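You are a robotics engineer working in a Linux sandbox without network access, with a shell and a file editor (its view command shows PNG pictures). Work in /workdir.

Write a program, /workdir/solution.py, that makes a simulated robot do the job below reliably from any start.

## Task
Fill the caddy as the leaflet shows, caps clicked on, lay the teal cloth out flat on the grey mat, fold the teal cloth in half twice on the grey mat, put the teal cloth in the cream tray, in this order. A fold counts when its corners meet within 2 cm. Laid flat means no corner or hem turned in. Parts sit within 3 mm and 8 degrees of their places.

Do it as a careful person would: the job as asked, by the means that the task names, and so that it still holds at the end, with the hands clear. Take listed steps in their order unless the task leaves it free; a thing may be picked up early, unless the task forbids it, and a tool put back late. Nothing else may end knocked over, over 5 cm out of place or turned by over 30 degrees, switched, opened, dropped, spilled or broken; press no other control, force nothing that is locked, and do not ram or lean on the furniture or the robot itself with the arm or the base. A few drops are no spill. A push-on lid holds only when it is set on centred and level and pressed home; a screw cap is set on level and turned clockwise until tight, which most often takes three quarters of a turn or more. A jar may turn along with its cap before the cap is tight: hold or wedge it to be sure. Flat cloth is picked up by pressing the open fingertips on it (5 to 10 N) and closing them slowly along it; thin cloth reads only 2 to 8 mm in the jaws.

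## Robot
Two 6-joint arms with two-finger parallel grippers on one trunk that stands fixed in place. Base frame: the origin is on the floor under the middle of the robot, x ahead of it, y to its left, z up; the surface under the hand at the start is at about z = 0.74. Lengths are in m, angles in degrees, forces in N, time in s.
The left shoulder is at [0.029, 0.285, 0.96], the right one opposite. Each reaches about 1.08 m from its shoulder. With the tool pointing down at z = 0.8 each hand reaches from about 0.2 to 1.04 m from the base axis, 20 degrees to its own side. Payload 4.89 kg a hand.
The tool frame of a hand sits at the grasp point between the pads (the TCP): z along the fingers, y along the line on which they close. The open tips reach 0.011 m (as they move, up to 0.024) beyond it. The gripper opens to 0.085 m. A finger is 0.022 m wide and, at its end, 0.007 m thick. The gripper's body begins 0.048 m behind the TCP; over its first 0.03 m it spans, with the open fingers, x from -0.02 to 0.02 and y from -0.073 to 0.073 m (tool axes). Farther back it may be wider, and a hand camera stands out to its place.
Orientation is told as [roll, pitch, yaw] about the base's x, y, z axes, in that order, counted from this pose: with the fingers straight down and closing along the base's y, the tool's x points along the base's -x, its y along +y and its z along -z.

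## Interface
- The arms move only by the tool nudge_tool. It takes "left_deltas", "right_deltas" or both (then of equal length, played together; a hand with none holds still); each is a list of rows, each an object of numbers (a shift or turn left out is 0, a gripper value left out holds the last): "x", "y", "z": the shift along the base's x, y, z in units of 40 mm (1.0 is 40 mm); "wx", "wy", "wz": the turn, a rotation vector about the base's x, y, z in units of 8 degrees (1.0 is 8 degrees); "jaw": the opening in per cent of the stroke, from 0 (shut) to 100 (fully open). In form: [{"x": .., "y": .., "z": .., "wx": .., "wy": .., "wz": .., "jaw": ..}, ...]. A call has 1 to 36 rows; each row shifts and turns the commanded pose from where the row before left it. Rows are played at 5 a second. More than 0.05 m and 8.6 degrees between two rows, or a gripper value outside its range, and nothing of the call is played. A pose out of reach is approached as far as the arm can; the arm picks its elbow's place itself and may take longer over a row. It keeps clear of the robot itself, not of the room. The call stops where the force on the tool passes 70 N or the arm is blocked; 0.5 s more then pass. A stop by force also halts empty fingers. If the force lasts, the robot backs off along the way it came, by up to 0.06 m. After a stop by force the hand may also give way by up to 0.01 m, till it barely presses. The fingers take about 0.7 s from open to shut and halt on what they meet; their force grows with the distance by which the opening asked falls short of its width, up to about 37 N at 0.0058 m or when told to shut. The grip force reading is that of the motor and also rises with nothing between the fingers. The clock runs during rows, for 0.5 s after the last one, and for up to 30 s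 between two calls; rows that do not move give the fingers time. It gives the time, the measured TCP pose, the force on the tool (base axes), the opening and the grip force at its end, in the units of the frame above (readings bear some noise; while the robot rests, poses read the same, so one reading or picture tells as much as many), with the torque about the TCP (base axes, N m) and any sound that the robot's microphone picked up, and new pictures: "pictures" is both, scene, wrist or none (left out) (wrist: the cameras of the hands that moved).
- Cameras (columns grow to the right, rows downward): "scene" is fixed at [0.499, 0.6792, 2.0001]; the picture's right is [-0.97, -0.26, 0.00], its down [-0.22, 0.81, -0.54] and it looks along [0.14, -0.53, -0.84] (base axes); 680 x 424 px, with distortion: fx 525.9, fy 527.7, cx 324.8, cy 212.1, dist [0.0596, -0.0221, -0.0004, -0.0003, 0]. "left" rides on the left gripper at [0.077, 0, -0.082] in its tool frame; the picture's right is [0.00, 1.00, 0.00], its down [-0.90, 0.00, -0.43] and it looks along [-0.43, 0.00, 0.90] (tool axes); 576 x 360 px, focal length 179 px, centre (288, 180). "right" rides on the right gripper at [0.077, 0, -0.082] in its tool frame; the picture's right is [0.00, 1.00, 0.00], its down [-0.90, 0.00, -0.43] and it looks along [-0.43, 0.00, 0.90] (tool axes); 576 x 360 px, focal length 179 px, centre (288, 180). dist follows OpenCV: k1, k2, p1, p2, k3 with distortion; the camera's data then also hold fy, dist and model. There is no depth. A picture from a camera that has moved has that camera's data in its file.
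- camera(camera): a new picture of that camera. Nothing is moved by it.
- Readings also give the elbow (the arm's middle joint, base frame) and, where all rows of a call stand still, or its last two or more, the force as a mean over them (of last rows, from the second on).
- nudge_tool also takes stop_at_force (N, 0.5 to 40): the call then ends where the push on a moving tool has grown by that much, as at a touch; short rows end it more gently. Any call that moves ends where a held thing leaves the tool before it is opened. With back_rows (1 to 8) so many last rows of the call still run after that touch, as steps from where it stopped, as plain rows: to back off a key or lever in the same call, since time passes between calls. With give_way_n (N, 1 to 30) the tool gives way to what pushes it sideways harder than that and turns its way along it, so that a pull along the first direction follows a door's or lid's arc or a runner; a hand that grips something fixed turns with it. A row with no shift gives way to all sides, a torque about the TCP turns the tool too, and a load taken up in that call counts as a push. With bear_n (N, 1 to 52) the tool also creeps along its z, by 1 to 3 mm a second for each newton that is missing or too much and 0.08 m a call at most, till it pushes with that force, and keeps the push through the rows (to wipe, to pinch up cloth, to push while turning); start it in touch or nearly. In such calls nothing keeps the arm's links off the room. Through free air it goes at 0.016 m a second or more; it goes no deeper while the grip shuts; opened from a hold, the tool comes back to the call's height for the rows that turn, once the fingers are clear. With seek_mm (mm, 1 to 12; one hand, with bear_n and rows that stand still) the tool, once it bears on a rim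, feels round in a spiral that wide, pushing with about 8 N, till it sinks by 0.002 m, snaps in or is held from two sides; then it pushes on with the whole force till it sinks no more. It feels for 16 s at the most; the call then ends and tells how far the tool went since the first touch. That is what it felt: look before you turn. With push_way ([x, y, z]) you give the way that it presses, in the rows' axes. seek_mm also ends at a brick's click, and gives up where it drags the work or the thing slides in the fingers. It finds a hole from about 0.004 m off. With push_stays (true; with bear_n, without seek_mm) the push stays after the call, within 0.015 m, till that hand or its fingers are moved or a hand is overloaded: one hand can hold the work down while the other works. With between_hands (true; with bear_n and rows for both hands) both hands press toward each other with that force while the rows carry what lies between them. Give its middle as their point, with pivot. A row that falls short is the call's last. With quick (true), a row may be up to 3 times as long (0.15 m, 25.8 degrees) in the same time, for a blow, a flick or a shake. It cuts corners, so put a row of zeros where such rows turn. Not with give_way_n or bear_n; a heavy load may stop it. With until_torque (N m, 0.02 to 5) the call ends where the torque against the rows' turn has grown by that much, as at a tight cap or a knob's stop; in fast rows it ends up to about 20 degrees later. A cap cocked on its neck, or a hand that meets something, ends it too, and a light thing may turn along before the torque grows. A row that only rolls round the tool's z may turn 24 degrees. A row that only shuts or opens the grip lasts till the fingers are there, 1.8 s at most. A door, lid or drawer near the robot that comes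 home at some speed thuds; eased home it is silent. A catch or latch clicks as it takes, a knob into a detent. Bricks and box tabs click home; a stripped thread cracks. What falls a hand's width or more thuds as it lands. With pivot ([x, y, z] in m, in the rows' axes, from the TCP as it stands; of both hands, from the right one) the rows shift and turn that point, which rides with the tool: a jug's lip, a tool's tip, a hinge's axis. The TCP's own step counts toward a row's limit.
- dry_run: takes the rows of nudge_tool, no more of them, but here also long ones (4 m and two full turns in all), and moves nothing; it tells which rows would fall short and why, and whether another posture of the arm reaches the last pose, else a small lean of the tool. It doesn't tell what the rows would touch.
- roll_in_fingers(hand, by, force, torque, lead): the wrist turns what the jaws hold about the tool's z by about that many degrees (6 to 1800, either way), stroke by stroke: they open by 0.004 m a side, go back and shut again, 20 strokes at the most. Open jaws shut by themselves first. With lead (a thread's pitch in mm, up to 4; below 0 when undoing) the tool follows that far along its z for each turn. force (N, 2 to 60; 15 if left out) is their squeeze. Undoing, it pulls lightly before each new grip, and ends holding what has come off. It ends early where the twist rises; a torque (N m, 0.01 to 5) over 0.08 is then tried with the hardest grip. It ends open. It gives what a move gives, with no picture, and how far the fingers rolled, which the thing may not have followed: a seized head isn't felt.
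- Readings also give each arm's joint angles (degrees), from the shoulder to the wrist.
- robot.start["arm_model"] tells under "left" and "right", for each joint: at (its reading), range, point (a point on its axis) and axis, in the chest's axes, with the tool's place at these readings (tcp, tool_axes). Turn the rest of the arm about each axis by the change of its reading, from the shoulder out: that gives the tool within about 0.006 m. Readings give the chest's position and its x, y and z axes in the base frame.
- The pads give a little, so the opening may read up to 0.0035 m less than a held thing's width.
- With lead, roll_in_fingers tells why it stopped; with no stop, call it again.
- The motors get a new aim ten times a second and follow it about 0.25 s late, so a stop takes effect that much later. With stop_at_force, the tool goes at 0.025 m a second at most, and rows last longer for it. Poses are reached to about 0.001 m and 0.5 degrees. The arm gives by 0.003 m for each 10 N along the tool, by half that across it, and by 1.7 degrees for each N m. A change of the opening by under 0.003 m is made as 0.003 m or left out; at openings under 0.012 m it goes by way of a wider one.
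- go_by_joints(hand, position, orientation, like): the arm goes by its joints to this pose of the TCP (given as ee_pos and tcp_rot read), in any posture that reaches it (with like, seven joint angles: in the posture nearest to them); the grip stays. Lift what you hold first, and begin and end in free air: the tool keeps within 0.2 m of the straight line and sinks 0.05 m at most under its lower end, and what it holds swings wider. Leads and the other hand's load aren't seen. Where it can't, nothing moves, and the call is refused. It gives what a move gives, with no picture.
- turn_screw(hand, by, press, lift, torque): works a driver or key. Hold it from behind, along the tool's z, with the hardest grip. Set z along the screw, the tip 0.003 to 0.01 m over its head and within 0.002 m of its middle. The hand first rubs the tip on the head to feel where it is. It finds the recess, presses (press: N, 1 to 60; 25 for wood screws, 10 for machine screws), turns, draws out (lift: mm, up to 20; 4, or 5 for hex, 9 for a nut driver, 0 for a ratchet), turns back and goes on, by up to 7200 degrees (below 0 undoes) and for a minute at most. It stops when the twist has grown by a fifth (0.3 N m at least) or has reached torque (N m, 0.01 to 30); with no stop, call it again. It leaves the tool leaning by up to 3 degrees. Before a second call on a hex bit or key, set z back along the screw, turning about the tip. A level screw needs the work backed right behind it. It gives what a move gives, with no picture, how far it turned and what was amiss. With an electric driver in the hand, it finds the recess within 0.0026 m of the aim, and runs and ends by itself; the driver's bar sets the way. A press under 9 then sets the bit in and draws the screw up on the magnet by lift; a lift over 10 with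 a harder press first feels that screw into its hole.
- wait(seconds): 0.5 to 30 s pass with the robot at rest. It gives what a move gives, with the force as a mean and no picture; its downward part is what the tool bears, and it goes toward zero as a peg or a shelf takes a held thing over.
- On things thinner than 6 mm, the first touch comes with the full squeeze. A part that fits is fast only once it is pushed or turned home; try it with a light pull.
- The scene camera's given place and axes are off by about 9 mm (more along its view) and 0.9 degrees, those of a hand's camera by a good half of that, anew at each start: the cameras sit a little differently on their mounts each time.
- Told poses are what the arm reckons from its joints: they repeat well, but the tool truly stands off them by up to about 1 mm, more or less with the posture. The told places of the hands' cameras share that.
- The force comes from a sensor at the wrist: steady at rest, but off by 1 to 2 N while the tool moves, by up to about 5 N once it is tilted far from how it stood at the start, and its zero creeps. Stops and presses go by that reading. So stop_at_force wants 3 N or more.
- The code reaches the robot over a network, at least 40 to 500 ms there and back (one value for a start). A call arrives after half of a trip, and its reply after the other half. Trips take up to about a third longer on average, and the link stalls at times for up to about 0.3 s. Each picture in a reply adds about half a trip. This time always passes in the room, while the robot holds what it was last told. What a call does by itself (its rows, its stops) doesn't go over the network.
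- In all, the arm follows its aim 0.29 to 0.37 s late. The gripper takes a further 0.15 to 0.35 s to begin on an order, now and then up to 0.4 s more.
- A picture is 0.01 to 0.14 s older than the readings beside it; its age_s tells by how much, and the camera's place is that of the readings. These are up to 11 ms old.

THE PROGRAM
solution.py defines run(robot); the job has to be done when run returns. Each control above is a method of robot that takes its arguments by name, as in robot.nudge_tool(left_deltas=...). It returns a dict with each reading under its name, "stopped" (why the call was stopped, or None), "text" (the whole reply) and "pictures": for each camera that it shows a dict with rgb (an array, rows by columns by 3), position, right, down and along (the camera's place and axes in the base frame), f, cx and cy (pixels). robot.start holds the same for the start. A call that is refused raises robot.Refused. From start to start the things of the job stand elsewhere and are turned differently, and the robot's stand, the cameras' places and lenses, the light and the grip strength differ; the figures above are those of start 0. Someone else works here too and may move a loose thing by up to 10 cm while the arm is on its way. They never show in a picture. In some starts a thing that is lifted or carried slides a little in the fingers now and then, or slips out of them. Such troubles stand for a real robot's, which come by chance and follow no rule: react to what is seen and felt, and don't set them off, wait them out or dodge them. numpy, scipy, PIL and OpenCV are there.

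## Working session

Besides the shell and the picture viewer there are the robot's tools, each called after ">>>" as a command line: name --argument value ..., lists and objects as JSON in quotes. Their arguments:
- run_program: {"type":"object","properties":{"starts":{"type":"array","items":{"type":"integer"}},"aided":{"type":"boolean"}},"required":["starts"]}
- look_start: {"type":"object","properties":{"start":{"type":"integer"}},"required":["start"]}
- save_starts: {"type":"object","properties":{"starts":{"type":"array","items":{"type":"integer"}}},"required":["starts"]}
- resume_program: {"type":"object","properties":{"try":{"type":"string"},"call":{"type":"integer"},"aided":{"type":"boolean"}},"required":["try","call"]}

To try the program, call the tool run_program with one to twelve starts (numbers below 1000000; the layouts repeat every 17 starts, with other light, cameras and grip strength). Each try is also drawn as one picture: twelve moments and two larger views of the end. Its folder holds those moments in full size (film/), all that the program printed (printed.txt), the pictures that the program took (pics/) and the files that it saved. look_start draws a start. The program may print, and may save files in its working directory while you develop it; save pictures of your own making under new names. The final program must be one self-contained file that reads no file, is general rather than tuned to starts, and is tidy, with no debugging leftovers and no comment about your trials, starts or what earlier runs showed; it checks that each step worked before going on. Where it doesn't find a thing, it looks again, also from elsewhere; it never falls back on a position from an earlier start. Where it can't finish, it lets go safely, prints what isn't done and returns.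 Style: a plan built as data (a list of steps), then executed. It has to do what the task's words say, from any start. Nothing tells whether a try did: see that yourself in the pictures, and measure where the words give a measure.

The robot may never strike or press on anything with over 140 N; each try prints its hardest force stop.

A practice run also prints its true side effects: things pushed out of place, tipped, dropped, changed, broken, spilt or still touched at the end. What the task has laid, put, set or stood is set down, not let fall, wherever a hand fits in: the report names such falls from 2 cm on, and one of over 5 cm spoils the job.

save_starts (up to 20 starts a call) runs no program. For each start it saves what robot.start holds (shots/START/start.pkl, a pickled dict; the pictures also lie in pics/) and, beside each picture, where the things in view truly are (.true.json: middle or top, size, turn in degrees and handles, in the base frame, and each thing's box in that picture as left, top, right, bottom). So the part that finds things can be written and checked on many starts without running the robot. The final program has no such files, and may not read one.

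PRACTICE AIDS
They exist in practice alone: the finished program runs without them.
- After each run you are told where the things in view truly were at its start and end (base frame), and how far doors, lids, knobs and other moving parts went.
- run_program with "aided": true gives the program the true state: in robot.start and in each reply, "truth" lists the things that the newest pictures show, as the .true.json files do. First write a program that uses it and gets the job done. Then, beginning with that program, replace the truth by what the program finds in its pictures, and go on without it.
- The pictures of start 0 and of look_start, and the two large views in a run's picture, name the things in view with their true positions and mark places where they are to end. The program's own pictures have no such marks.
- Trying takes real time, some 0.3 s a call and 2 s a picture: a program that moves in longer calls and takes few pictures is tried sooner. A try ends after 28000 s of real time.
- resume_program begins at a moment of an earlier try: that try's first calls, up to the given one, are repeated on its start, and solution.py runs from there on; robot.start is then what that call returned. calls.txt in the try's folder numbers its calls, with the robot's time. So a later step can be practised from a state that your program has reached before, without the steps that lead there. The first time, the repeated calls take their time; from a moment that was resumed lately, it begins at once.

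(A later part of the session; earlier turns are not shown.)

```bash
cd /workdir; cat dev/c_rig.py
```

```text
# ---------------------------------------------------------------- moving the arms

Pose = namedtuple("Pose", "position axes gap", defaults=(None, None))
ROW_SHIFT, ROW_TURN, MOST_ROWS = 0.04, 8.0, 36


class Rig:
    """The robot, driven by absolute poses."""

    def __init__(self, robot):
        self.robot = robot
        self.reply = robot.start
        self.cameras = {name: Camera() for name in HANDS + ("scene",)}
        self.models = {hand: ArmModel(robot.start["arm_model"][hand], robot.start["chest position"],
                                      robot.start["chest axes"]) for hand in HANDS}

    def position(self, hand):
        return np.array(self.reply[hand + "_ee_pos"], float)

    def axes(self, hand):
        return Rotation.from_euler("xyz", self.reply[hand + "_tcp_rot"], degrees=True).as_matrix() @ FINGERS_DOWN

    def gap(self, hand):
        return self.reply[hand + "_finger_gap"]

    def force(self, hand):
        return np.array(self.reply.get(hand + "_mean force", self.reply[hand + "_contact_force"]), float)

    def reaches(self, hand, position, axes):
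        model = self.models[hand]
        return model.solve(np.asarray(position), axes, model.zero) is not None

    def leaning(self, hand, positions, axes, level=False):
        """The axes, leant away from the shoulder no more than it takes to reach all the positions.

        With level, both finger tips stay equally high."""
        positions = np.atleast_2d(positions)
        hinge = at(-across(unit(positions.mean(0)[:2] - self.models[hand].points[0, :2])), 0)
        if level:
            hinge = axes[:, 1] * np.sign(hinge @ axes[:, 1])
        for degrees in range(0, 56, 5):
            leant = turn(hinge * degrees) @ axes
            if all(self.reaches(hand, p, leant) for p in positions):
                return leant
        return self.leaning(hand, positions, axes) if level else leant

    def yaw(self, hand):
        return wrap(bearing(self.axes(hand)[:, 1]) - 90)

    def rows(self, paths, step, still):
        """Rows that take each hand through its poses; the hands pass their n-th poses together."""
        now = {hand: Pose(self.position(hand), self.axes(hand), self.gap(hand)) for hand in paths}
        rows = {hand: [] for hand in paths}
        for k in range(max(map(len, paths.values()))):
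            legs = {}
            for hand, path in paths.items():
                goal, here = path[min(k, len(path) - 1)], now[hand]
                now[hand] = Pose(*(old if new is None else new for old, new in zip(here, goal)))
                legs[hand] = (now[hand].position - here.position, self.twist(here.axes, now[hand].axes), goal.gap)
            count = max(1, *(int(np.ceil(max(np.linalg.norm(shift) / step, np.linalg.norm(twist) / ROW_TURN) - 1e-6))
                             for shift, twist, _ in legs.values()))
            for hand, (shift, twist, gap) in legs.items():
                row = dict(zip(("x", "y", "z", "wx", "wy", "wz"),
                               (np.r_[shift / ROW_SHIFT, twist / ROW_TURN] / count).tolist()))
                if gap is not None:
                    row["jaw"] = float(np.clip(100 * gap / STROKE, 0, 100))
                rows[hand] += [dict(row) for _ in range(count)]
        return {hand: rows[hand] + [{} for _ in range(still)] for hand in paths}

    @staticmethod
    def twist(start, goal):
        """The turn between two tool attitudes that doesn't pass the end of the wrist's range."""
        vector = rotvec(goal @ start.T)
        change = bearing(-goal[:, 0]) - bearing(-start[:, 0])
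        if abs(change) > 170 and change * vector[2] < 0 and np.linalg.norm(vector) > 90:
            return vector - 360 * unit(vector)
        return vector

    def play(self, rows, **options):
        count = len(next(iter(rows.values())))
        for first in range(0, count, MOST_ROWS):
            part = {hand + "_deltas": own[first:first + MOST_ROWS] for hand, own in rows.items()}
            self.reply = self.robot.nudge_tool(**part, **options)
            if self.reply["stopped"] or "out of reach" in self.reply["text"]:
                return False
        return True

    def move(self, step=ROW_SHIFT, still=0, options=None, **paths):
        """Moves hands through poses (one or a list each); False if the robot stopped on the way."""
        paths = {hand: [path] if isinstance(path, Pose) else path for hand, path in paths.items()}
        return self.play(self.rows(paths, step, still), **(options or {}))

    def go(self, hand, *poses, step=ROW_SHIFT, still=0, **options):
        return self.move(step, still, options, **{hand: list(poses)})

    def felt_leave(self):
        return "left the tool" in (self.reply["stopped"] or "")

    def shift(self, step=ROW_SHIFT, still=0, **poses):
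        """Moves hands to one pose each, also past a stop for something that left the fingers."""
        for _ in range(4):
            arrived = self.move(step, still, **poses)
            if arrived or not self.felt_leave():
                return arrived
        return False

    def set_gap(self, **gaps):
        rows = {hand: [{"jaw": float(np.clip(100 * gap / STROKE, 0, 100))}] for hand, gap in gaps.items()}
        if not self.play(rows):
            self.play(rows)

    def view(self, name, picture):
        return View(picture, self.cameras[name], self.gap(name) if name in HANDS else None)

    def look(self, name):
        return self.view(name, self.robot.camera(camera=name)["pictures"][name])
```

```bash
cd /workdir; cat dev/g_cloth.py dev/h_handle.py
```

```text
# ---------------------------------------------------------------- seeing the cloth

CLOTH_SIDE = 0.295
CLOTH_Z = MAT_Z + 0.001
Tip = namedtuple("Tip", "xy inward angle hems")


class Outline:
    """The cloth's silhouette on the table, as a closed line of evenly spaced points."""
    STEP = 0.002

    def __init__(self, grid, mask):
        self.grid, self.mask = grid, mask
        self.area = mask.sum() * grid.cell ** 2
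        self.centre = grid.xy[mask].mean(0)
        line = max(cv2.findContours(mask.astype(np.uint8), cv2.RETR_EXTERNAL, cv2.CHAIN_APPROX_NONE)[0], key=len)
        line = ndimage.gaussian_filter1d(grid.low + line[:, 0, ::-1] * grid.cell, 1.0, axis=0, mode="wrap")
        if cv2.contourArea(line.astype(np.float32), oriented=True) < 0:
            line = line[::-1]
        way = np.r_[0, np.cumsum(np.linalg.norm(np.diff(line, axis=0), axis=1))]
        self.points = np.column_stack([np.interp(np.arange(0, way[-1], self.STEP), way, line[:, k]) for k in (0, 1)])

    def along(self, index, length):
        return self.points[(index + int(round(length / self.STEP))) % len(self.points)]

    def tip(self, index, length=0.03):
        xy = self.points[index]
        hems = [unit(self.along(index, s * length) - self.along(index, s * 0.004)) for s in (1, -1)]
        angle = (bearing(hems[1]) - bearing(hems[0])) % 360
        return Tip(xy, heading(bearing(hems[0]) + angle / 2), angle, hems)

    def end(self, way, slack=0.02):
        """The sharpest point among those that lie farthest this way."""
        reach = self.points @ way
        near = np.flatnonzero(reach > reach.max() - slack)
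        return self.tip(min(near, key=lambda k: self.tip(k, 0.016).angle - 1500 * reach[k]))

    def corners(self):
        """The points at which the outline turns by about a right angle."""
        angles = np.array([self.tip(k, 0.024).angle for k in range(len(self.points))])
        sharpest = angles == ndimage.minimum_filter1d(angles, 25, mode="wrap")
        return [self.tip(k, 0.05) for k in np.flatnonzero(sharpest & (angles < 125))]

    def depth(self, xy):
        """How far these points lie inside the outline; below zero, outside."""
        xy = np.atleast_2d(xy)
        away = np.linalg.norm(xy[:, None] - self.points, axis=-1).min(1)
        return np.where(self.grid.read(self.mask, xy) > 0.5, away, -away)

    def edge(self, start, way):
        """Where a ray from inside leaves the cloth."""
        ray = start + np.arange(0, 0.3, 0.0002)[:, None] * way
        return ray[np.argmax(self.grid.read(self.mask, ray) < 0.5)]

    def yaw(self, about=0.0):
        return about + wrap(cv2.minAreaRect((self.points * 1000).astype(np.float32))[2] - about, 90)


class Quad:
    """Four straight hems fitted to an outline. Its own axes u (ahead) and v (left) run from -1 to 1."""
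    SIGNS = ((1, 1), (-1, 1), (-1, -1), (1, -1))

    def __init__(self, outline, about=0.0):
        axes = frame(outline.yaw(about))
        ends = [np.argmax(outline.points @ (axes @ signs)) for signs in self.SIGNS]
        lines = []
        for first, last in zip(ends, np.roll(ends, -1)):
            hem = np.roll(outline.points, -first, 0)[:max((last - first) % len(outline.points), 8)]
            hem = hem[len(hem) // 8:len(hem) - len(hem) // 8]
            line = cv2.fitLine((hem * 1000).astype(np.float32), cv2.DIST_HUBER, 1.5, 0.01, 0.01).ravel().astype(float)
            lines.append((across(line[:2]), across(line[:2]) @ line[2:] / 1000))
        self.corners = np.array([np.linalg.lstsq([a[0], b[0]], [a[1], b[1]], rcond=None)[0]
                                 for a, b in zip(lines[-1:] + lines, lines)])
        self.centre = self.corners.mean(0)
        self.length = (dist(self.point(1, 1), self.point(-1, 1)) + dist(self.point(1, -1), self.point(-1, -1))) / 2
        self.width = (dist(self.point(1, 1), self.point(1, -1)) + dist(self.point(-1, 1), self.point(-1, -1))) / 2
        self.sides = np.linalg.norm(self.corners - np.roll(self.corners, -1, 0), axis=1)
        self.yaw = bearing(self.point(1, 0) - self.point(-1, 0))
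        self.skew = abs(wrap(bearing(self.point(0, 1) - self.point(0, -1)) - self.yaw - 90))
        border = np.vstack([np.linspace(a, b, 40)[7:-7] for a, b in zip(self.corners, np.roll(self.corners, -1, 0))])
        self.ragged = np.abs(outline.depth(border)).max()
        self.lacks = -outline.depth(self.corners)

    def point(self, u, v):
        return sum((1 + u * su) * (1 + v * sv) / 4 * corner for (su, sv), corner in zip(self.SIGNS, self.corners))


def see_cloth(views, grid):
    """The outline of the largest teal patch, or None."""
    mask = (overhead(views, grid, "teal", CLOTH_Z) > 0.5).astype(np.uint8)
    mask = cv2.morphologyEx(cv2.morphologyEx(mask, cv2.MORPH_OPEN, disc(1.5)), cv2.MORPH_CLOSE, disc(0.003 / grid.cell))
    labels, _ = ndimage.label(mask)
    mask = ndimage.binary_fill_holes(labels == 1 + np.argmax(np.bincount(labels.ravel(), minlength=2)[1:]))
    outline = Outline(grid, mask) if mask.sum() * grid.cell ** 2 > 0.001 else None
    if outline: outline.views = views  #DEV
    return outline


def around(xy, reach=0.3):
    return Grid(xy - reach, xy + reach, 0.001)


def show(name, outline, marks=(), middle=None, reach=0.23):  #DEV
    middle = outline.centre if middle is None else middle  #DEV
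    grid = Grid(middle - reach, middle + reach, reach / 200)  #DEV
    total, count = 0, 0  #DEV
    for view in outline.views:  #DEV
        pixels = grid.pixels(view, CLOTH_Z); w = view.sees(pixels)[..., None] + 1e-3 * view.sample(pixels, np.ones_like(view.clear))[..., None]  #DEV
        total, count = total + view.sample(pixels) * w, count + w  #DEV
    image = np.clip(total / (count + 1e-9), 0, 255).astype(np.uint8)[:400, :400][::-1, ::-1, ::-1].copy()  #DEV
    dot = lambda xy: tuple(399 - int(v) for v in np.round(grid.index(xy))[::-1])  #DEV
    for p in outline.points[::3]: cv2.circle(image, dot(p), 0, (0, 255, 255))  #DEV
    for p in marks: cv2.circle(image, dot(p), 3, (0, 0, 255), -1)  #DEV
    t = getattr(globals().get('SPY'), 'truth', {}).get('teal cloth')  #DEV
    for k, p in enumerate(t['own_corners'] if t else []):  #DEV
        cv2.circle(image, dot(p[:2]), 4, (255, 0, 255), 1); cv2.putText(image, str(k), dot(np.array(p[:2]) + [0, .008]), 0, .4, (255, 0, 255))  #DEV
    if t:  #DEV
        c = np.array(t['own_corners']); d = [int(1000 * dist(c[i], c[j])) for i, j in ((0, 1), (1, 2), (2, 3), (3, 0), (0, 2), (1, 3))]  #DEV
        cv2.putText(image, f"{t['lies_open']} {d}", (2, 394), 0, .5, (255, 255, 0), 1)  #DEV
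        note('TRUE', name, round(outline.area, 4), t['lies_open'], d, np.round((c[:, 2] - MAT_Z) * 1000).astype(int), t['top_z'])  #DEV
    keep(name, image)  #DEV


# ---------------------------------------------------------------- handling the cloth

PINCH_FORCE = 8
EMPTY_GAP = 0.0001
LOW_TRAVEL_Z = 0.86
DOWNWARD = [0, 0, -1]


class Lost(Exception):
    """The cloth isn't in the fingers, or doesn't lie as it should."""


def closing_along(way, about=0.0):
    """The yaw nearest to the given one at which the fingers close along this direction."""
    return about + wrap(bearing(way) - 90 - about, 180)


def tips_over(place, hand, xy, height, axes, gap=0.0):
    """The pose with the lowest edge of the finger tips so high over this point of the mat."""
    def tcp(tool):
        return at(xy, MAT_Z + height) - tip_reach(gap) * tool[:, 2] + 0.011 * abs(tool[2, 0]) * UP

    leant = axes
    for _ in range(2):
        leant = place.rig.leaning(hand, [tcp(leant), tcp(leant) + 0.03 * UP], axes, level=height < 0.05)
    return Pose(tcp(leant), leant)


def tips_of(rig, hand):
    """Where the finger tips are; their height counts from the mat."""
    return rig.position(hand) + tip_reach(rig.gap(hand)) * rig.axes(hand)[:, 2] - MAT_Z * UP


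def rise(place, hands, height, step=0.02, still=0):
    rig = place.rig
    rig.shift(step, still, **{hand: Pose(rig.position(hand) + height * UP) for hand in hands})


def press_on(place, grips, gap, force, clear=0.006, **options):
    """Sets the open finger tips of one or both hands on the cloth. A grip is a point and the tool's axes."""
    rig = place.rig
    low = {hand: tips_over(place, hand, xy, clear, axes, gap) for hand, (xy, axes) in grips.items()}
    place.fly(LOW_TRAVEL_Z, **{hand: Pose(pose.position + 0.03 * UP, pose.axes, gap) for hand, pose in low.items()})
    if any(dist(rig.position(hand), pose.position) > 0.04 for hand, pose in low.items()):
        raise Lost("the hand doesn't get to the cloth")
    rig.shift(0.015, 1, **low)
    rig.play({hand: [{}] * 5 for hand in grips}, bear_n=force, push_way=DOWNWARD, **options)


def narrowing(gap):
    """Openings by which to close slowly. The last step is long, since the jaws pass over short ones near the end."""
    return [*np.linspace(gap, 0.013, 2 + int(max(gap - 0.02, 0) / 0.006))[1:], 0.0]


def lift_grip(place, hands):
    """Lifts shut fingers off the mat. Gives the hands that hold cloth."""
    rig = place.rig
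    rig.shift(0.008, 2, **{hand: Pose(rig.position(hand) + 0.016 * UP, gap=0.0) for hand in hands})
    note('gaps', {h: (rig.gap(h), rig.reply[h + '_grasp_force']) for h in hands})  #DEV
    return [hand for hand in hands if rig.gap(hand) > EMPTY_GAP]


def pinch(place, grips, gap, clear=0.006, force=PINCH_FORCE):
    """Gathers the cloth under the finger tips and lifts it a little. Gives the hands that hold it."""
    rig = place.rig
    press_on(place, grips, gap, force, clear)
    for _ in range(4):
        rows = [{"jaw": float(100 * g / STROKE)} for g in narrowing(max(0.013, *map(rig.gap, grips)))] + [{}] * 2
        if rig.play({hand: rows for hand in grips}, bear_n=force, push_way=DOWNWARD):
            break
    return lift_grip(place, grips)


def scoop(place, edges, axes, travel, force=PINCH_FORCE):
    """Takes all layers at edges of the cloth, each a point and the way out: the outer finger slides in along the mat
    and pushes them up against the inner one, which stays where it is. Gives the hands that hold cloth."""
    rig, gap = place.rig, travel + 0.004

    def pose(hand, opening):
        (xy, out), tool = edges[hand], axes[hand]
        closing = tool[:, 1] * np.sign(tool[:2, 1] @ out)
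        pad = at(xy + (opening - travel) * out, MAT_Z + 0.007 * abs(tool[2, 1]) + 0.011 * abs(tool[2, 0]))
        return Pose(pad - closing * opening / 2 - tip_reach(opening) * tool[:, 2], tool, opening)

    def raised(hand, opening, height):
        return pose(hand, opening)._replace(position=pose(hand, opening).position + height * UP)

    place.fly(LOW_TRAVEL_Z, **{hand: raised(hand, gap, 0.035) for hand in edges})
    rig.shift(0.015, 2, **{hand: raised(hand, gap, 0.006) for hand in edges})
    if any(dist(rig.position(hand), raised(hand, gap, 0.006).position) > 0.006 for hand in edges):
        raise Lost("the hand doesn't get to the cloth")
    rig.play({hand: [{}] * 5 for hand in edges}, bear_n=force, push_way=DOWNWARD)
    heights = {hand: rig.position(hand)[2] - pose(hand, gap).position[2] for hand in edges}
    note('press', heights)  #DEV
    openings = np.repeat(narrowing(gap), 1)
    rig.move(still=3, options=dict(bear_n=force, push_way=DOWNWARD),
             **{hand: [raised(hand, opening, heights[hand]) for opening in openings] for hand in edges})
    return lift_grip(place, edges)


def carry(place, *stations, step=ROW_SHIFT, still=0):
    """Takes hands that hold the cloth through stations, each a pose per hand, and makes sure that they still do."""
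    rig = place.rig
    for poses in stations:
        rig.shift(step, still, **poses)
        if any(rig.gap(hand) < EMPTY_GAP for hand in poses):
            raise Lost("the cloth slipped from the fingers")
        if any(dist(rig.position(hand), pose.position) > 0.02 for hand, pose in poses.items()):
            raise Lost("the hand is held up")


def release(place, *hands, gap=0.035):
    rig = place.rig
    rig.set_gap(**{hand: gap for hand in hands})
    rig.shift(0.02, **{hand: Pose(rig.position(hand) - 0.05 * rig.axes(hand)[:, 2]) for hand in hands})


def abreast(place, middle, angle, width, height, axes):
    """Both hands side by side, facing this way, with their finger tips so far apart."""
    return {hand: tips_over(place, hand, middle + SIDE[hand] * width / 2 * heading(angle + 90), height, axes[hand])
            for hand in HANDS}


def aside(place, hand):
    return place.hover(hand, place.spot(-0.12, 0.33 * SIDE[hand]), 0.95)


def look_at_cloth(place, hand, xy, z=0.93):
    outline = see_cloth([place.look_from(hand, place.hover(hand, xy + [0.04, 0.0], z), z)], around(xy))
    if outline is None:
        raise Lost("the cloth isn't where it was laid")
    return outline


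def overview(place):
    """The cloth's outline, seen by both hands from over the mat, or else from over the rest of the table."""
    rig, views = place.rig, []
    for ahead, out, z in ((-0.06, 0.11, 1.0), (0.04, 0.3, 1.05), (-0.12, 0.42, 1.05)):
        place.fly(still=2, **{hand: place.hover(hand, place.spot(ahead, out * SIDE[hand]), z) for hand in HANDS})
        views += [rig.look(hand) for hand in HANDS]
        outline = see_cloth(views, place.grid(0.003))
        if outline:
            return see_cloth(views, around(outline.centre))
    raise Failed("the teal cloth is not to be seen on the table")


def on_mat(place, points, margin=0.0):
    return bool(np.all(np.abs((points - place.mat.centre) @ frame(place.mat.yaw)) < MAT_SIDE / 2 + margin))
```

```bash
cd /workdir; cat dev/i_spread.py
```

```text
# ---------------------------------------------------------------- spreading the cloth

LANE = -0.09
FLAT_AHEAD = -0.02
ALONG_HEM, OFF_HEM = 0.042, 0.022
DIAGONAL = CLOTH_SIDE * 2 ** 0.5


def take_tip(place, hand, tip, along, yaw=0.0, clear=0.008):
    """Pinches the cloth a little way in from a point of its outline: at a corner, on the hem that runs most this way."""
    hem, other_hem = sorted(tip.hems, key=lambda h: -h @ along)
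    for more, force in ((0.0, 8), (0.008, 10), (0.014, 12)):
        if 70 < tip.angle < 125:
            xy, way = tip.xy + (ALONG_HEM + more / 2) * hem + OFF_HEM * other_hem, hem
        else:
            xy, way = tip.xy + (0.045 + more / 2) * tip.inward, tip.inward
        if pinch(place, {hand: (xy, down(closing_along(way, yaw - 20 * SIDE[hand])))}, 0.048 + more, clear, force):
            return
    raise Lost("the cloth can't be pinched up")


def put_down(place, hand):
    rig = place.rig
    rig.shift(0.025, **{hand: tips_over(place, hand, tips_of(rig, hand), 0.012, down(rig.yaw(hand)))})
    release(place, hand)


def shake(place, hands, way):
    """Shakes what hangs from the hands, so that it falls open."""
    rows = [dict(zip("xyz", (share * np.asarray(way) / ROW_SHIFT).tolist())) for share in (0.5, -1, 1, -1, 1, -1, 0.5)]
    place.rig.play({hand: rows + [{}] * 8 for hand in hands}, quick=True)


def trail(place, hand):
    """Lets the cloth hang from the hand and drags it down along the mat: its lowest corner comes to lie last."""
    rig, side, other = place.rig, SIDE[hand], OTHER[hand]
    axes = down(rig.yaw(hand))

    def over(left, height):
        return {hand: tips_over(place, hand, place.spot(LANE, 0.03 + left * side), height, axes)}

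    place.fly(**{other: aside(place, other)})
    here = tips_of(rig, hand)
    carry(place, {hand: tips_over(place, hand, here, max(here[2], 0.2), axes)}, over(-0.1, 0.42), still=2)
    hang(place, 'before')  #DEV
    shake(place, [hand], [0, 0, -0.1]); hang(place, 'z')  #DEV
    shake(place, [hand], [0, 0.1, 0])
    hang(place, 'y')  #DEV
    carry(place, over(-0.14, 0.37), over(0.17, 0.08), over(0.22, 0.07), step=0.03)
    return look_at_cloth(place, other, place.spot(LANE, -0.06 * side), 0.91)


def take_diagonal(place, hand):
    """From one hold anywhere, goes from corner to corner till the hands hold two opposite ones. Gives their distance."""
    rig = place.rig
    for count in range(8):
        outline, other = trail(place, hand), OTHER[hand]
        tip = outline.end(-SIDE[hand] * heading(place.mat.yaw + 90))
        length = dist(at(tip.xy, 0), tips_of(rig, hand))
        note('trail', round(length, 3), round(tip.angle), held(place))  #DEV
        show('trail', outline, [tip.xy], place.spot(LANE, 0.03))  #DEV
        if length < 0.275:
            put_down(place, hand)
            place.fly(**{hand: aside(place, hand)})
        take_tip(place, other, tip, (-1) ** count * heading(place.mat.yaw))
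        if length >= 0.275:
            width = stretch(place, {each: down(rig.yaw(each)) for each in HANDS}, 0.25, DIAGONAL - 0.045)
            if width > 0.28:
                return width
            release(place, hand, gap=0.06)
        hand = other
    raise Lost("the cloth doesn't hang out to its length")


def stretch(place, axes, height, most):
    """Lifts the cloth with both hands and draws them apart till it is taut. Gives the width at which it just is."""
    rig, middle = place.rig, place.spot(-0.03, 0.0)
    left, right = (tips_of(rig, hand)[:2] for hand in HANDS)
    width = max(0.17, min(dist(left, right), most) - 0.03)
    level = {hand: down(rig.yaw(hand)) for hand in HANDS}
    carry(place, abreast(place, (left + right) / 2, bearing(left - right) - 90, width, 0.14, level),
          abreast(place, middle, place.mat.yaw, width, height, axes), step=0.03, still=2)

    def pull():
        return (rig.force("right") - rig.force("left"))[:2] @ heading(place.mat.yaw + 90) / 2

    slack = pull()
    while width < most:
        width += 0.012
        carry(place, abreast(place, middle, place.mat.yaw, width, height, axes), still=3)
        if pull() - slack > 0.9:
            break
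    note('stretch', round(width, 3), round(pull() - slack, 1), round(slack, 1), held(place))  #DEV
    return width - 0.008 - 0.004 * (pull() - slack)


def drag_down(place, axes, width, way):
    """Lays what hangs from both hands by drawing it toward the robot as they sink; way lists (ahead, height)."""
    carry(place, *(abreast(place, place.spot(ahead, 0.0), place.mat.yaw, width, height, axes) for ahead, height in way),
          step=0.025)


def take_neighbours(place, width):
    """From two opposite corners, lays a triangle and moves the right hand to its point."""
    rig = place.rig
    axes = {hand: down(rig.yaw(hand)) for hand in HANDS}
    shake(place, HANDS, [0.06, 0, 0])
    drag_down(place, axes, width, ((0.09, 0.24), (0.09, 0.21), (-0.1, 0.05), (-0.15, 0.014)))
    release(place, "right")
    outline = look_at_cloth(place, "right", place.spot(-0.03, -0.03))
    tip = outline.end(heading(place.mat.yaw))
    show('triangle', outline, [tip.xy], place.spot(-.02, 0))  #DEV
    take_tip(place, "right", tip, -heading(place.mat.yaw + 90), yaw=65)


def whole_hem(place, outline):
    """Grips near two corners that a whole hem joins, for both hands to reach; None if there are none."""
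    corners, found = [tip for tip in outline.corners() if 65 < tip.angle < 115], []
    for left in corners:
        for right in corners:
            way, length = unit(left.xy - right.xy), dist(left.xy, right.xy)
            askew = abs(wrap(bearing(way) - place.mat.yaw - 90))
            if not (CLOTH_SIDE - 0.03 < length < CLOTH_SIDE + 0.015 and askew < 100):
                continue
            grips, bent = {}, np.abs(outline.depth(np.linspace(left.xy, right.xy, 30))).max()
            for hand, tip in zip(HANDS, (left, right)):
                hem, other_hem = sorted(tip.hems, key=lambda h: -SIDE[hand] * h @ way)
                grips[hand] = (tip.xy + ALONG_HEM * hem + OFF_HEM * other_hem,
                               down(closing_along(hem, np.clip(bearing(way) - 90 - 90 * SIDE[hand], -70, 70))))
                pose = tips_over(place, hand, grips[hand][0], 0.0, grips[hand][1])
                if pose.axes[2, 2] > -0.85 or abs(pose.axes[2, 1]) > 0.05 or not place.table.covers(tip.xy, -0.005):
                    bent = np.inf
            if bent < 0.025:
                flaws = abs(left.angle - 90) + abs(right.angle - 90) + 1000 * (bent + abs(length - CLOTH_SIDE))
                flap_ahead = (outline.centre - left.xy) @ across(way) > 0
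                found.append((flaws + askew / 9 + 15 * flap_ahead, grips))
    return min(found, key=lambda f: f[0])[1] if found else None


def pinch_both(place, grips, gap):
    for more in (0.0, 0.008, 0.016):
        holding = pinch(place, grips, gap + more, force=PINCH_FORCE + 250 * more)
        grips = {hand: grip for hand, grip in grips.items() if hand not in holding}
        if not grips:
            return
    raise Lost("the cloth can't be pinched up")


def far_hem_grips(place, outline):
    """Places inside the hem that lies farthest ahead, to draw the cloth by, and the length of that hem."""
    left, right = (outline.end(heading(place.mat.yaw + 45 * SIDE[hand]), 0.008).xy for hand in HANDS)
    way, length = unit(left - right), dist(left, right)
    middle = outline.edge((left + right) / 2 + 0.05 * across(way), -across(way)) + 0.04 * across(way)
    middle = max((middle, (left + right) / 2 + 0.04 * across(way)), key=lambda xy: xy @ across(way))
    half = max(length / 2 - 0.05, 0.088)
    return {hand: (middle + SIDE[hand] * half * way, down(closing_along(way))) for hand in HANDS}, length


def draw_onto_mat(place, grips, hem_length):
    """With both hands pressing on the cloth, slides it square onto the mat and draws its far hem straight."""
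    rig = place.rig
    slack = CLOTH_SIDE - hem_length
    width = dist(grips["left"][0], grips["right"][0]) + (slack if 0 < slack < 0.04 else 0.0)
    goal = {hand: tips_over(place, hand, place.spot(FLAT_AHEAD + CLOTH_SIDE / 2 - 0.04, SIDE[hand] * width / 2), 0.0,
                            down(place.mat.yaw), rig.gap(hand)) for hand in HANDS}
    for _ in range(3):
        if rig.move(0.01, 1, dict(bear_n=9, push_way=DOWNWARD), **goal) or not rig.felt_leave():
            break
    rise(place, HANDS, 0.04)


def lay_over_edge(place):
    """Lays the cloth down with its held hem just beyond the table's edge, where that falls straight by its own weight,
    and slides it back onto the mat. False if too little of it lay on the table: the left hand then still holds it."""
    rig, edge = place.rig, place.table.low[0]
    askew = wrap(bearing(tips_of(rig, "left") - tips_of(rig, "right")) - place.mat.yaw - 90)
    axes = {hand: down(rig.yaw(hand) - askew) for hand in HANDS}
    width = stretch(place, axes, 0.31, CLOTH_SIDE - 0.03)
    hang(place, 'two')  #DEV
    shake(place, HANDS, [0.07, 0, 0])
    hang(place, 'twox')  #DEV
    drag_down(place, axes, width, ((edge + 0.29, 0.3), (edge + 0.29, 0.26), (edge + 0.07, 0.045), (edge - 0.03, 0.012)))
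    rig.set_gap(right=0.04)
    rise(place, ["right"], 0.06)
    outline = look_at_cloth(place, "right", place.spot(edge + 0.09, -0.05), 0.95)
    grips, hem_length = far_hem_grips(place, outline)
    depth = min((xy - place.spot(edge, 0.0)) @ heading(place.mat.yaw) for xy, _ in grips.values())
    note('edge', round(depth, 3), round(hem_length, 3))  #DEV
    show('edge', outline, [g[0] for g in grips.values()], place.spot(-.06, 0))  #DEV
    if depth < 0.1 or hem_length < 0.17 or outline.depth([xy for xy, _ in grips.values()]).min() < 0.005:
        carry(place, {"left": tips_over(place, "left", tips_of(rig, "left"), 0.06, axes["left"])})
        return False
    press_on(place, {"right": grips["right"]}, 0.07, 6, push_stays=True)
    rig.set_gap(left=0.04)
    rise(place, ["left"], 0.06)
    press_on(place, {"left": grips["left"]}, 0.07, 6)
    draw_onto_mat(place, grips, hem_length)
    return True


def tauten(place, outline, quad):
    """Presses on two opposite corners and draws them apart by as much as they lack; then the other two."""
    rig = place.rig
    for ahead in (1, -1):
        ends = {hand: quad.point(ahead * SIDE[hand], SIDE[hand]) for hand in HANDS}
        way, slack = unit(ends["left"] - ends["right"]), DIAGONAL - dist(*ends.values())
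        grips = {hand: (xy - SIDE[hand] * 0.06 * way, down(closing_along(across(way)))) for hand, xy in ends.items()}
        press_on(place, grips, 0.05, 8)
        out = at(way * np.clip(slack / 2 + 0.003, 0.003, 0.02), 0.0)
        rig.move(0.003, 2, dict(bear_n=8, push_way=DOWNWARD),
                 **{hand: Pose(rig.position(hand) + SIDE[hand] * out) for hand in HANDS})
        note('taut', round(slack, 3), [rig.force(h) for h in HANDS])  #DEV
        rise(place, HANDS, 0.04)


def lay_out(place, outline):
    """Picks the cloth up as it lies and lays it out anew."""
    grips = whole_hem(place, outline) if outline.area > 0.6 * CLOTH_SIDE ** 2 else None
    if grips:
        show('hem', outline, [g[0] for g in grips.values()], place.spot(-.02, 0)); note('hem', [bearing(g[1][:, 1]) - 90 for g in grips.values()])  #DEV
        pinch_both(place, grips, 0.048)
    else:
        hand = "left" if (outline.centre - place.mat.centre) @ heading(place.mat.yaw + 90) > -0.03 else "right"
        place.fly(**{OTHER[hand]: aside(place, OTHER[hand])})
        if outline.area < 0.5 * CLOTH_SIDE ** 2:
            outline = look_at_cloth(place, hand, outline.centre)
        tip = outline.end(heading(place.mat.yaw + 30 * SIDE[hand]))
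        show('heap', outline, [tip.xy])  #DEV
        take_tip(place, hand, tip, -heading(place.mat.yaw), clear=0.012)
        take_neighbours(place, take_diagonal(place, hand))
    for _ in range(3):
        if lay_over_edge(place):
            return
        take_neighbours(place, take_diagonal(place, "left"))
    raise Lost("the cloth doesn't hang open")


def let_cloth_go(place):
    """Sets down on the mat whatever the hands still hold of the cloth."""
    rig = place.rig
    holding = [hand for hand in HANDS if EMPTY_GAP < rig.gap(hand) < 0.012]
    for hand in HANDS:
        if hand not in holding:
            place.fly(**{hand: aside(place, hand)})
    if holding:
        for height in (0.2, 0.02):
            rig.shift(0.03, **{hand: tips_over(place, hand, place.spot(-0.03, 0.18 * SIDE[hand] * (len(holding) - 1) / 2),
                                               height, down(rig.yaw(hand))) for hand in holding})
        release(place, *holding)


def stroke_out(place, quad, u, v):
    """Holds the opposite corner down and strokes a turned-up corner outward."""
    rig, hand = place.rig, "left" if v > 0 else "right"
    corner, opposite = quad.point(u, v), quad.point(-u, -v)
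    way = unit(corner - opposite)
    place.fly(**{hand: place.hover(hand, corner, 0.88)})
    press_on(place, {OTHER[hand]: (opposite + 0.09 * way, down(closing_along(across(way))))}, 0.05, 16, push_stays=True)
    axes = rig.leaning(hand, [at(corner + 0.025 * way, z) for z in (0.77, 0.82)], down(closing_along(way)), True)
    start = 0.035 + 2 * quad.lacks[Quad.SIGNS.index((u, v))]
    press_on(place, {hand: (corner - start * way, axes)}, 0.024, 2)
    rig.go(hand, Pose(rig.position(hand) + at((start + 0.02) * way, 0)), step=0.004, bear_n=2, push_way=DOWNWARD)
    rise(place, [hand], 0.06)
    rise(place, [OTHER[hand]], 0.06)


def lay_flat(place):
    """Gives the four hems of the cloth once it lies flat on the mat."""
    tautened = stroked = laid = 0
    for _ in range(24):
        outline = overview(place)
        quad = Quad(outline, place.mat.yaw)
        note('quad', quad.sides, round(quad.ragged, 4), quad.lacks, round(quad.skew, 1), round(quad.yaw), quad.centre - place.mat.centre)  #DEV
        show('laid', outline, quad.corners, place.spot(-.02, 0))  #DEV
        short, lenience = CLOTH_SIDE - quad.sides.min(), 0.002 * min(laid, 3)
        square = short < 0.012 + lenience and quad.ragged < 0.008 + lenience and on_mat(place, outline.points, 0.003)
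        if tautened and square and quad.lacks.max() < 0.01 + lenience:
            return quad
        try:
            if short < 0.035 and quad.ragged < 0.02 and tautened < 1 + (not square) and on_mat(place, outline.points, 0.02):
                note('TAUTEN')  #DEV
                tauten(place, outline, quad)
                tautened += 1
            elif square and stroked < 3 and quad.lacks.max() < 0.045:
                note('STROKE', Quad.SIGNS[np.argmax(quad.lacks)])  #DEV
                stroke_out(place, quad, *Quad.SIGNS[np.argmax(quad.lacks)])
                stroked += 1
            else:
                tautened, stroked, laid = 0, 0, laid + 1
                lay_out(place, outline)
        except Lost as trouble:
            note('LOST', trouble)  #DEV
            let_cloth_go(place)
    raise Failed("the cloth doesn't come to lie flat")
```

```bash
cd /workdir; cat dev/j_fold.py dev/k_tray.py dev/x_s2.py dev/x_util.py dev/devlog.py mk.sh sp.sh f.sh
```

```text
# ---------------------------------------------------------------- folding the cloth

SPLAY = 25
TURN = 60


def facing(angle, splay=0.0, tilt=0.0):
    """Tool axes for two hands that hold a fold between them: cameras outward, fingers closing across the fold."""
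    return {hand: turn(at(heading(angle + 90), 0) * -tilt) @ down(angle - 90 * SIDE[hand],
                                                                  -SIDE[hand] * splay * heading(angle + 90))
            for hand in HANDS}


def fold_along(place, spots, gap, splay, angle, end, drag):
    """Lifts the cloth by the line between two spots, so that it hangs doubled, and lays it down facing this way
    with that line at the given end. The half that was nearer to the robot comes to lie underneath."""
    middle, width = sum(spots.values()) / 2, dist(*spots.values())
    first, way = bearing(spots["left"] - spots["right"]) - 90, heading(angle)
    place.fly(**{hand: tips_over(place, hand, middle + SIDE[hand] * 0.14 * heading(first + 90), 0.15, axes)
                 for hand, axes in facing(first, splay).items()})
    pinch_both(place, {hand: (spots[hand], axes) for hand, axes in facing(first, splay).items()}, gap)
    handpics(place, 'pin')  #DEV
    start = end + (0.14 + drag) * way
    carry(place, abreast(place, middle, first, width, 0.175, facing(first, splay)),
          *(abreast(place, middle + share * (start - middle), first + share * (angle - first), width, 0.165,
                    facing(first + share * (angle - first), splay)) for share in (0.5, 1.0)), step=0.02, still=1)
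    handpics(place, 'hang'); errors(angle)  #DEV
    carry(place, abreast(place, end + drag * way, angle, width, 0.03, facing(angle, splay, 20 - splay / 2)), step=0.015)
    carry(place, abreast(place, end + (drag - 0.015) * way, angle, width, 0.008 + splay / 6000, facing(angle, splay, 30 - splay / 2)),
          abreast(place, end, angle, width, 0.008 + splay / 6000, facing(angle, splay, 30 - splay / 2)), step=0.008, still=1)
    release(place, *HANDS, gap=0.026)


def fold_turn(place):
    """How the first fold is turned, so that the hand that is nearer to the mat has the farther way."""
    return place.mat.yaw + (TURN if place.mat.centre[1] < 0.03 else -TURN)


def fold_once(place):
    flat = Quad(overview(place), place.mat.yaw)
    spots = {hand: flat.point(0, SIDE[hand] * (1 - 0.04 / flat.width)) for hand in HANDS}
    angle = fold_turn(place)
    fold_along(place, spots, 0.04, 0, angle, place.spot(-0.005, 0.0) - 0.075 * heading(angle), 0.03)
    outline = overview(place)
    quad = Quad(outline, angle)
    note('quad', quad.sides, round(quad.ragged, 4), quad.lacks, round(quad.skew, 1), round(quad.yaw), quad.centre - place.mat.centre, flat.length, flat.width)  #DEV
    show('fold1', outline, quad.corners, place.spot(-.02, 0)); errors(angle)  #DEV
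    if abs(quad.length - CLOTH_SIDE / 2) > 0.02 or abs(quad.width - CLOTH_SIDE) > 0.03:
        raise Lost("the first fold is askew")


def strip_edges(place, hand, quad):
    """The middles of the open edge and of the fold of the doubled cloth, seen from right over the open edge."""
    out, xy = heading(quad.yaw), quad.point(1, 0)
    yaw = closing_along(out)
    view = place.look_from(hand, place.hover(hand, xy + CAMERA_BEHIND * heading(yaw), 0.9, yaw), 0.88)
    outline = see_cloth([view], around(quad.centre))
    if outline is None or outline.depth(quad.centre)[0] < 0.03:
        raise Lost("the cloth isn't where it was laid")
    show('bare', outline, [], place.spot(-.02, 0)); errors(quad.yaw)  #DEV
    reach = np.mean([(outline.edge(quad.point(0, v), out) - quad.centre) @ out for v in np.linspace(-0.2, 0.2, 7)])
    return quad.centre + reach * out


def bare_lower_hem(place, quad, opener):
    """Slides the upper layer back till a little of the lower hem shows, since a pinch takes only the layer that the
    finger tips lie on. Gives the middle of that hem, and of the fold."""
    rig, hand, out = place.rig, OTHER[opener], heading(quad.yaw)
    place.fly(**{hand: aside(place, hand)})
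    hem, fold, bared = strip_edges(place, opener, quad), quad.point(-1, 0), 0.0
    for _ in range(4):
        pull = 0.01 - bared
        place.fly(**{opener: aside(place, opener)})
        press_on(place, {hand: (fold + 0.045 * out, facing(quad.yaw - 90 * SIDE[opener])[hand])}, 0.046, 6)
        rig.go(hand, Pose(rig.position(hand) - at(pull * out, 0)), step=0.004, still=2, bear_n=6, push_way=DOWNWARD)
        rise(place, [hand], 0.03)
        place.fly(**{hand: aside(place, hand)})
        before, hem = hem, strip_edges(place, opener, quad)
        bared, fold = max(0.0, bared + 0.9 * pull - (before - hem) @ out), fold - pull / 2 * out
        note('bared', round(pull, 4), round((before - hem) @ out, 4), round(bared, 4))  #DEV
        if bared > 0.005:
            return hem, fold
    raise Lost("the layers don't slide on each other")


def fold_again(place):
    angle = fold_turn(place)
    quad = Quad(overview(place), angle)
    out = heading(quad.yaw)
    opener = "left" if angle > place.mat.yaw else "right"
    hem, fold = bare_lower_hem(place, quad, opener)
    spots = {opener: hem - (0.003 + 0.011 * np.cos(np.radians(SPLAY))) * out, OTHER[opener]: fold + 0.018 * out}
    fold_along(place, {hand: spots[hand] for hand in HANDS}, 0.046, SPLAY, place.mat.yaw, place.spot(-0.1, 0.0), 0.04)
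    outline = overview(place)
    quad = Quad(outline, place.mat.yaw)
    note('quad', quad.sides, round(quad.ragged, 4), quad.lacks, round(quad.skew, 1), round(quad.yaw), quad.centre - place.mat.centre)  #DEV
    show('fold2', outline, quad.corners, place.spot(-.02, 0)); errors(place.mat.yaw)  #DEV
    if np.abs(quad.sides - CLOTH_SIDE / 2).max() > 0.025:
        raise Lost("the second fold is askew")


# ---------------------------------------------------------------- putting the cloth in the tray

TRAY_SIDE, TRAY_INSIDE, TRAY_RIM_Z = 0.21, 0.2, TABLE_Z + 0.022
BEARER = "left"


def see_tray(views, grid):
    centre, yaw, contrast = square_search(grid, overhead(views, grid, "cream", (TABLE_Z + TRAY_RIM_Z) / 2), TRAY_SIDE, 0.015)
    see_tray.contrast = contrast  #DEV
    return Square(centre, yaw) if contrast > 0.45 else None


def find_tray(place):
    views = []
    for ahead, left, z in ((0.06, 0.3, 0.98), (0.02, 0.45, 1.0), (-0.1, 0.36, 1.05), (0.0, 0.1, 1.05)):
        views.append(place.look_from(BEARER, place.hover(BEARER, place.spot(ahead, left), z, gap=0.0)))
        tray = see_tray(views, place.grid(0.003))
        if tray and len(views) > 1:
            return tray
    raise Failed("the cream tray is not to be seen")


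def towing(start, facing_out, stops):
    """Points along a smooth way through the stops, and how a cloth that is drawn along it by its edge faces at each."""
    line = np.vstack([start] + [np.linspace(a, b, int(dist(a, b) / 0.002) + 2)[1:] for a, b in zip([start] + stops, stops)])
    line = ndimage.gaussian_filter1d(line, 10, axis=0, mode="nearest")
    tail, angles = start - TOW_LENGTH * heading(facing_out), [facing_out]
    for xy in line:
        angles.append(angles[-1] + wrap(bearing(xy - tail) - angles[-1]))
        tail = xy - TOW_LENGTH * heading(angles[-1])
    return list(zip(line, angles[1:]))[::-5][::-1]


TOW_LENGTH = 0.09


def put_in_tray(place):
    rig = place.rig
    tray = find_tray(place)
    note('tray', tray, see_tray.contrast, SPY.truth.get('cream tray'))  #DEV
    outline = overview(place)
    quad = Quad(outline, place.mat.yaw)
    out = -heading(quad.yaw)
    place.fly(**{OTHER[BEARER]: aside(place, OTHER[BEARER])})

    def inside(left):
        return tray.centre + frame(tray.yaw) @ [-0.005, left]

    axes = rig.leaning(BEARER, [at(inside(left) - [0.012, 0], MAT_Z + 0.08) for left in (-0.2, 0.05)], down(tray.yaw), True)

    def held(angle):
        return turn(at(heading(angle + 90), 0) * 2) @ turn((angle - 90 - tray.yaw) * UP) @ axes

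    if not scoop(place, {BEARER: (outline.edge(quad.centre, out), out)}, {BEARER: held(quad.yaw + 180)}, 0.036):
        raise Lost("the folded cloth can't be taken")
    handpics(place, 'pin'); errors(quad.yaw)  #DEV
    here = tips_of(rig, BEARER)[:2]
    way = towing(here, quad.yaw + 180, [place.spot(-0.12, 0.06), place.spot(-0.06, 0.13), place.spot(0.04, 0.13), inside(-0.2), inside(0.055)])
    for k in range(0, len(way), 10):
        path = []
        for xy, angle in way[k:k + 10]:
            left = (xy - tray.centre) @ heading(tray.yaw + 90)
            path.append(tips_over(place, BEARER, xy, np.interp(left, [-0.2, -0.14, -0.06, 0.05], [0.035, 0.06, 0.05, 0.014]), held(angle)))
        rig.go(BEARER, *path, still=1)
    release(place, BEARER, gap=0.04)
    outline = look_at_cloth(place, BEARER, tray.centre - [0.08, 0], 0.95)
    show('tray', outline); errors(tray.yaw - 90); scenepic(place, 'end', xy=tray.centre)  #DEV


def run(robot):
    global CLOTHLOG
    CLOTHLOG=False
    place=Workplace(robot); rig=place.rig
    get_bearings(place); limit(place,800)
    try:
        for step in (lay_flat,fold_once,fold_again,put_in_tray):
            step(place); note('DONE',step.__name__,rig.reply['time'])
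    except (TimeUp,Lost) as e: note('END',repr(e))
def truth(): return np.array(SPY.truth['teal cloth']['own_corners'])
def held(place):
    if 'teal cloth' not in SPY.truth: return None
    c=truth()-MAT_Z*UP; out={}
    for h in HANDS:
        if place.rig.gap(h)<.01:
            d=np.linalg.norm(c-tips_of(place.rig,h),axis=1); out[h[0]]=(int(d.argmin()),int(d.min()*1000))
    return out
def handpics(place,name):
    ims=[np.clip(place.rig.look(h).raw[90:290,188:388,::-1],0,255).astype(np.uint8) for h in HANDS]
    keep(name,np.vstack([cv2.resize(i,(400,400))[100:300] for i in ims]))
def scenepic(place,name,z=.8,xy=None):
    v=place.rig.look('scene'); u,w=v.project(at(place.spot(0,0) if xy is None else xy,z)).astype(int)
    keep(name,cv2.resize(np.clip(v.raw[max(w-100,0):w+100,max(u-100,0):u+100,::-1],0,255).astype(np.uint8),(400,400),interpolation=cv2.INTER_CUBIC))
def crop(place,h,name,label=''):
    im=cv2.resize(np.clip(place.rig.look(h).raw[100:280,198:378,::-1],0,255).astype(np.uint8),(400,400),interpolation=cv2.INTER_CUBIC)
    cv2.putText(im,label,(2,394),0,.7,(255,255,0),2); keep(name,im)
def status(place,name):
    o=overview(place); show(name,o,[],place.spot(-.02,0)); return o
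def plough(place,h,edge,out,gap,lean0,lean1,fixed,force=8,outside=.004,about=0,tilt=0):
    """outer finger's pad starts `outside` beyond the edge; fixed=1: inner finger stays, 0: symmetric"""
    rig=place.rig; yaw=closing_along(out,about)
    def pose(g,lean):
        ax=turn(at(out,0)*tilt)@down(yaw,-lean*out); s=np.sign(ax[:2,1]@out)
        pad=edge+(outside-(gap-g)*(1+fixed)/2)*out
        tip=at(pad,MAT_Z)+.007*np.sin(np.radians(lean))*UP+.011*abs(ax[2,0])*UP
        return Pose(tip-s*ax[:,1]*g/2-tip_reach(g)*ax[:,2],ax,g)
    p=pose(gap,lean0)
    place.fly(LOW_TRAVEL_Z,**{h:p._replace(position=p.position+.035*UP)})
    rig.shift(.015,1,**{h:p._replace(position=p.position+.006*UP)})
    rig.play({h:[{}]*5},bear_n=force,push_way=DOWNWARD)
    dz=rig.position(h)[2]-p.position[2]; note('press',round(dz*1000,1),rig.force(h),rig.reply[h+'_moment'])
    path=[pose(g,l) for g,l in zip(np.linspace(gap,0,11)[1:],np.linspace(lean0,lean1,11)[1:])]
    path=[q._replace(position=at(q.position,rig.position(h)[2]+q.position[2]-p.position[2])) for q in path]
    rig.go(h,*path,still=2,bear_n=force,push_way=DOWNWARD)
    rig.shift(.008,2,**{h:Pose(rig.position(h)+.016*UP,gap=0.0)})
    return rig.gap(h)
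def errors(angle):
    c=truth(); loc=(c[:,:2]-c[:,:2].mean(0))@frame(angle)
    note('ERR',[(int(round(1000*a)),int(round(1000*b)),round(1000*(z-MAT_Z),1)) for (a,b),z in zip(loc,c[:,2])])
def hang(place,name):
    place.rig.look('scene'); c=truth()-MAT_Z*UP; hs=[h for h in HANDS if place.rig.gap(h)<.012]
    note('hang',name,np.round(1000*(tips_of(place.rig,hs[0])[2]-c[:,2])).astype(int) if hs else None,[int(1000*dist(c[i],c[j])) for i,j in ((0,1),(1,2),(2,3),(3,0),(0,2),(1,3))])
class TimeUp(Exception): pass
def limit(place,seconds):
    fly=place.fly
    def capped(*a,**k):
        if place.rig.reply['time']>seconds: raise TimeUp()
        return fly(*a,**k)
    place.fly=capped

import pickle as _pickle, time as _time, traceback as _tb, builtins as _bi, sys as _sys
class _Spy:
    def __init__(s, robot):
        s._r=robot; s.start=robot.start; s.Refused=robot.Refused; s.n=0; s.f=open('log.pkl','wb'); s.t=open('log.txt','w'); s.truth={}
        s._put(('start',{},robot.start))
    def _put(s,e):
        name,k,r=e; r=dict(r)
        for t in r.get('truth',[]): s.truth[t['name']+('_top' if 'top' in t else '')]=t
        if r.get('pictures'):
            r['pictures']={c:{**{a:b for a,b in p.items() if a!='rgb'},'png':cv2.imencode('.png',np.asarray(p['rgb']))[1]} for c,p in r['pictures'].items()}
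        _pickle.dump((name,k,r),s.f); s.f.flush()
    def note(s,*a):
        with np.printoptions(precision=4,suppress=True): _bi.print('#',s.n,*a,file=s.t,flush=True)
    def __getattr__(s,name):
        fn=getattr(s._r,name)
        def call(**k):
            r=fn(**k); s.n+=1; s._put((name,k,r))
            who=_sys._getframe(1); names=[]
            while who and len(names)<7: names.append(who.f_code.co_name); who=who.f_back
            names=[n for n in names if n not in('play','move','go','look','run','_run','<module>','<listcomp>','<genexpr>')][:2]
            line=f"{s.n} {r.get('time','')} {name[:5]} {'<'.join(names)} {k.get('camera','')}"
            for h in('left','right'):
                if h+'_deltas' in k or (name=='wait'): line+=f" {h[0].upper()} {r[h+'_ee_pos']} {r[h+'_tcp_rot']} F{r.get(h+'_mean force',r[h+'_contact_force'])} g{r[h+'_finger_gap']} {r[h+'_grasp_force']}"
            known=('time','left_','right_','chest','left joints','right joints','taken')
            line+=' '+' | '.join(l.replace('the force on the tool changed by as much as was asked; the commanded pose now lies on the row','TOUCH@').split('@')[0][:150] for l in r['text'].split('\n') if not l.startswith(known+('stops so far','hardest')))
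            c=[t for t in r.get('truth',[]) if t['name']=='teal cloth']
            if c and CLOTHLOG: line+=f"\n      cloth {c[0]['own_corners']} {c[0]['lies_open']} {c[0]['top_z']}"
            _bi.print(line,file=s.t,flush=True)
            return r
        return call
CLOTHLOG=True
SPY=None
def note(*a):
    if SPY: SPY.note(*a)
    else: _bi.print(*a)
def keep(name,img):
    if SPY: cv2.imwrite(f'{SPY.n:04d}_{name}.png',img)
_run=run
def run(robot):
    global SPY
    SPY=_Spy(robot); t=_time.time()
    try: _run(SPY)
    except Exception: note(_tb.format_exc()); _bi.print('CRASH',_tb.format_exc()[-400:])
    _bi.print('real',round(_time.time()-t))
def resume(robot, folder):
    import os
    L=[]
    with open('/workdir/runs/'+folder+'/log.pkl','rb') as f:
        while len(L)<60:
            try: e=_pickle.load(f)
            except Exception: break
            for p in (e[2].get('pictures') or {}).values():
                if 'png' in p: p['rgb']=cv2.imdecode(p.pop('png'),1)
            L.append(e)
    class Fake:
        start=L[0][2]; n=0
        def __getattr__(s,name):
            def call(**k):
                s.n+=1; return L[s.n][2]
            return call
    place=Workplace(Fake()); get_bearings(place)
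    place.rig.robot=robot; place.rig.reply=robot.wait(seconds=0.5)
    return place
def cloth_truth(place,name='scene'):
    place.rig.look(name); t=SPY.truth['teal cloth']; return np.array(t['own_corners'])
#!/bin/bash
# usage: mk.sh main-file...   (development build with logging)
cd /workdir; cat dev/[a-m]_*.py > lib.py; cat lib.py "$@" dev/devlog.py > solution.py; python3 -m py_compile solution.py
printf 'def note(*a): print(*a)\ndef keep(n,i): cv2.imwrite("/workdir/v/k_"+n+".png",i)\n' >> lib.py
#!/bin/bash
for d in runs/$1_start*; do echo "== ${d#*start}: $(grep -E "# [0-9]+ (trail|stretch|LOST|edge|hem|TAUTEN|STROKE|DONE|END|TRUE (laid|fold|tray)|bared|Trace)" $d/log.txt | sed -E "s/np.float64//g; s/# [0-9]+ //; s/trail ([0-9.]+) [0-9]+/t\1/; s/[{}':,]//g; s/\(([0-9]) ([0-9]+)\)/c\1@\2/g; s/the cloth doesn.*//; s/TRUE (\w+) [0-9.]+/\1/; s/\] 0\.[0-9]+$/]/; s/(stretch [0-9.]+) \S+ \S+/\1/; s/ +/ /g; s/0\././g; s/hem \[.*/HEM/" | tr '\n' '|' | cut -c1-${2:-1200})"; done
#!/bin/bash
# f.sh run start from to width
awk -v a=$3 -v b=$4 '($1>=a && $1<=b && $1!="#") || ($1=="#" && $2>=a && $2<=b)' runs/$1_start$2/log.txt | sed 's/<_run_code//g; s/ nudge / /; s/np.float64//g; s/out of reach, approached as far as the arm can/OOR/g; s/the commanded pose is now the measured one//' | grep -v " camer " | cut -c1-${5:-230}
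```

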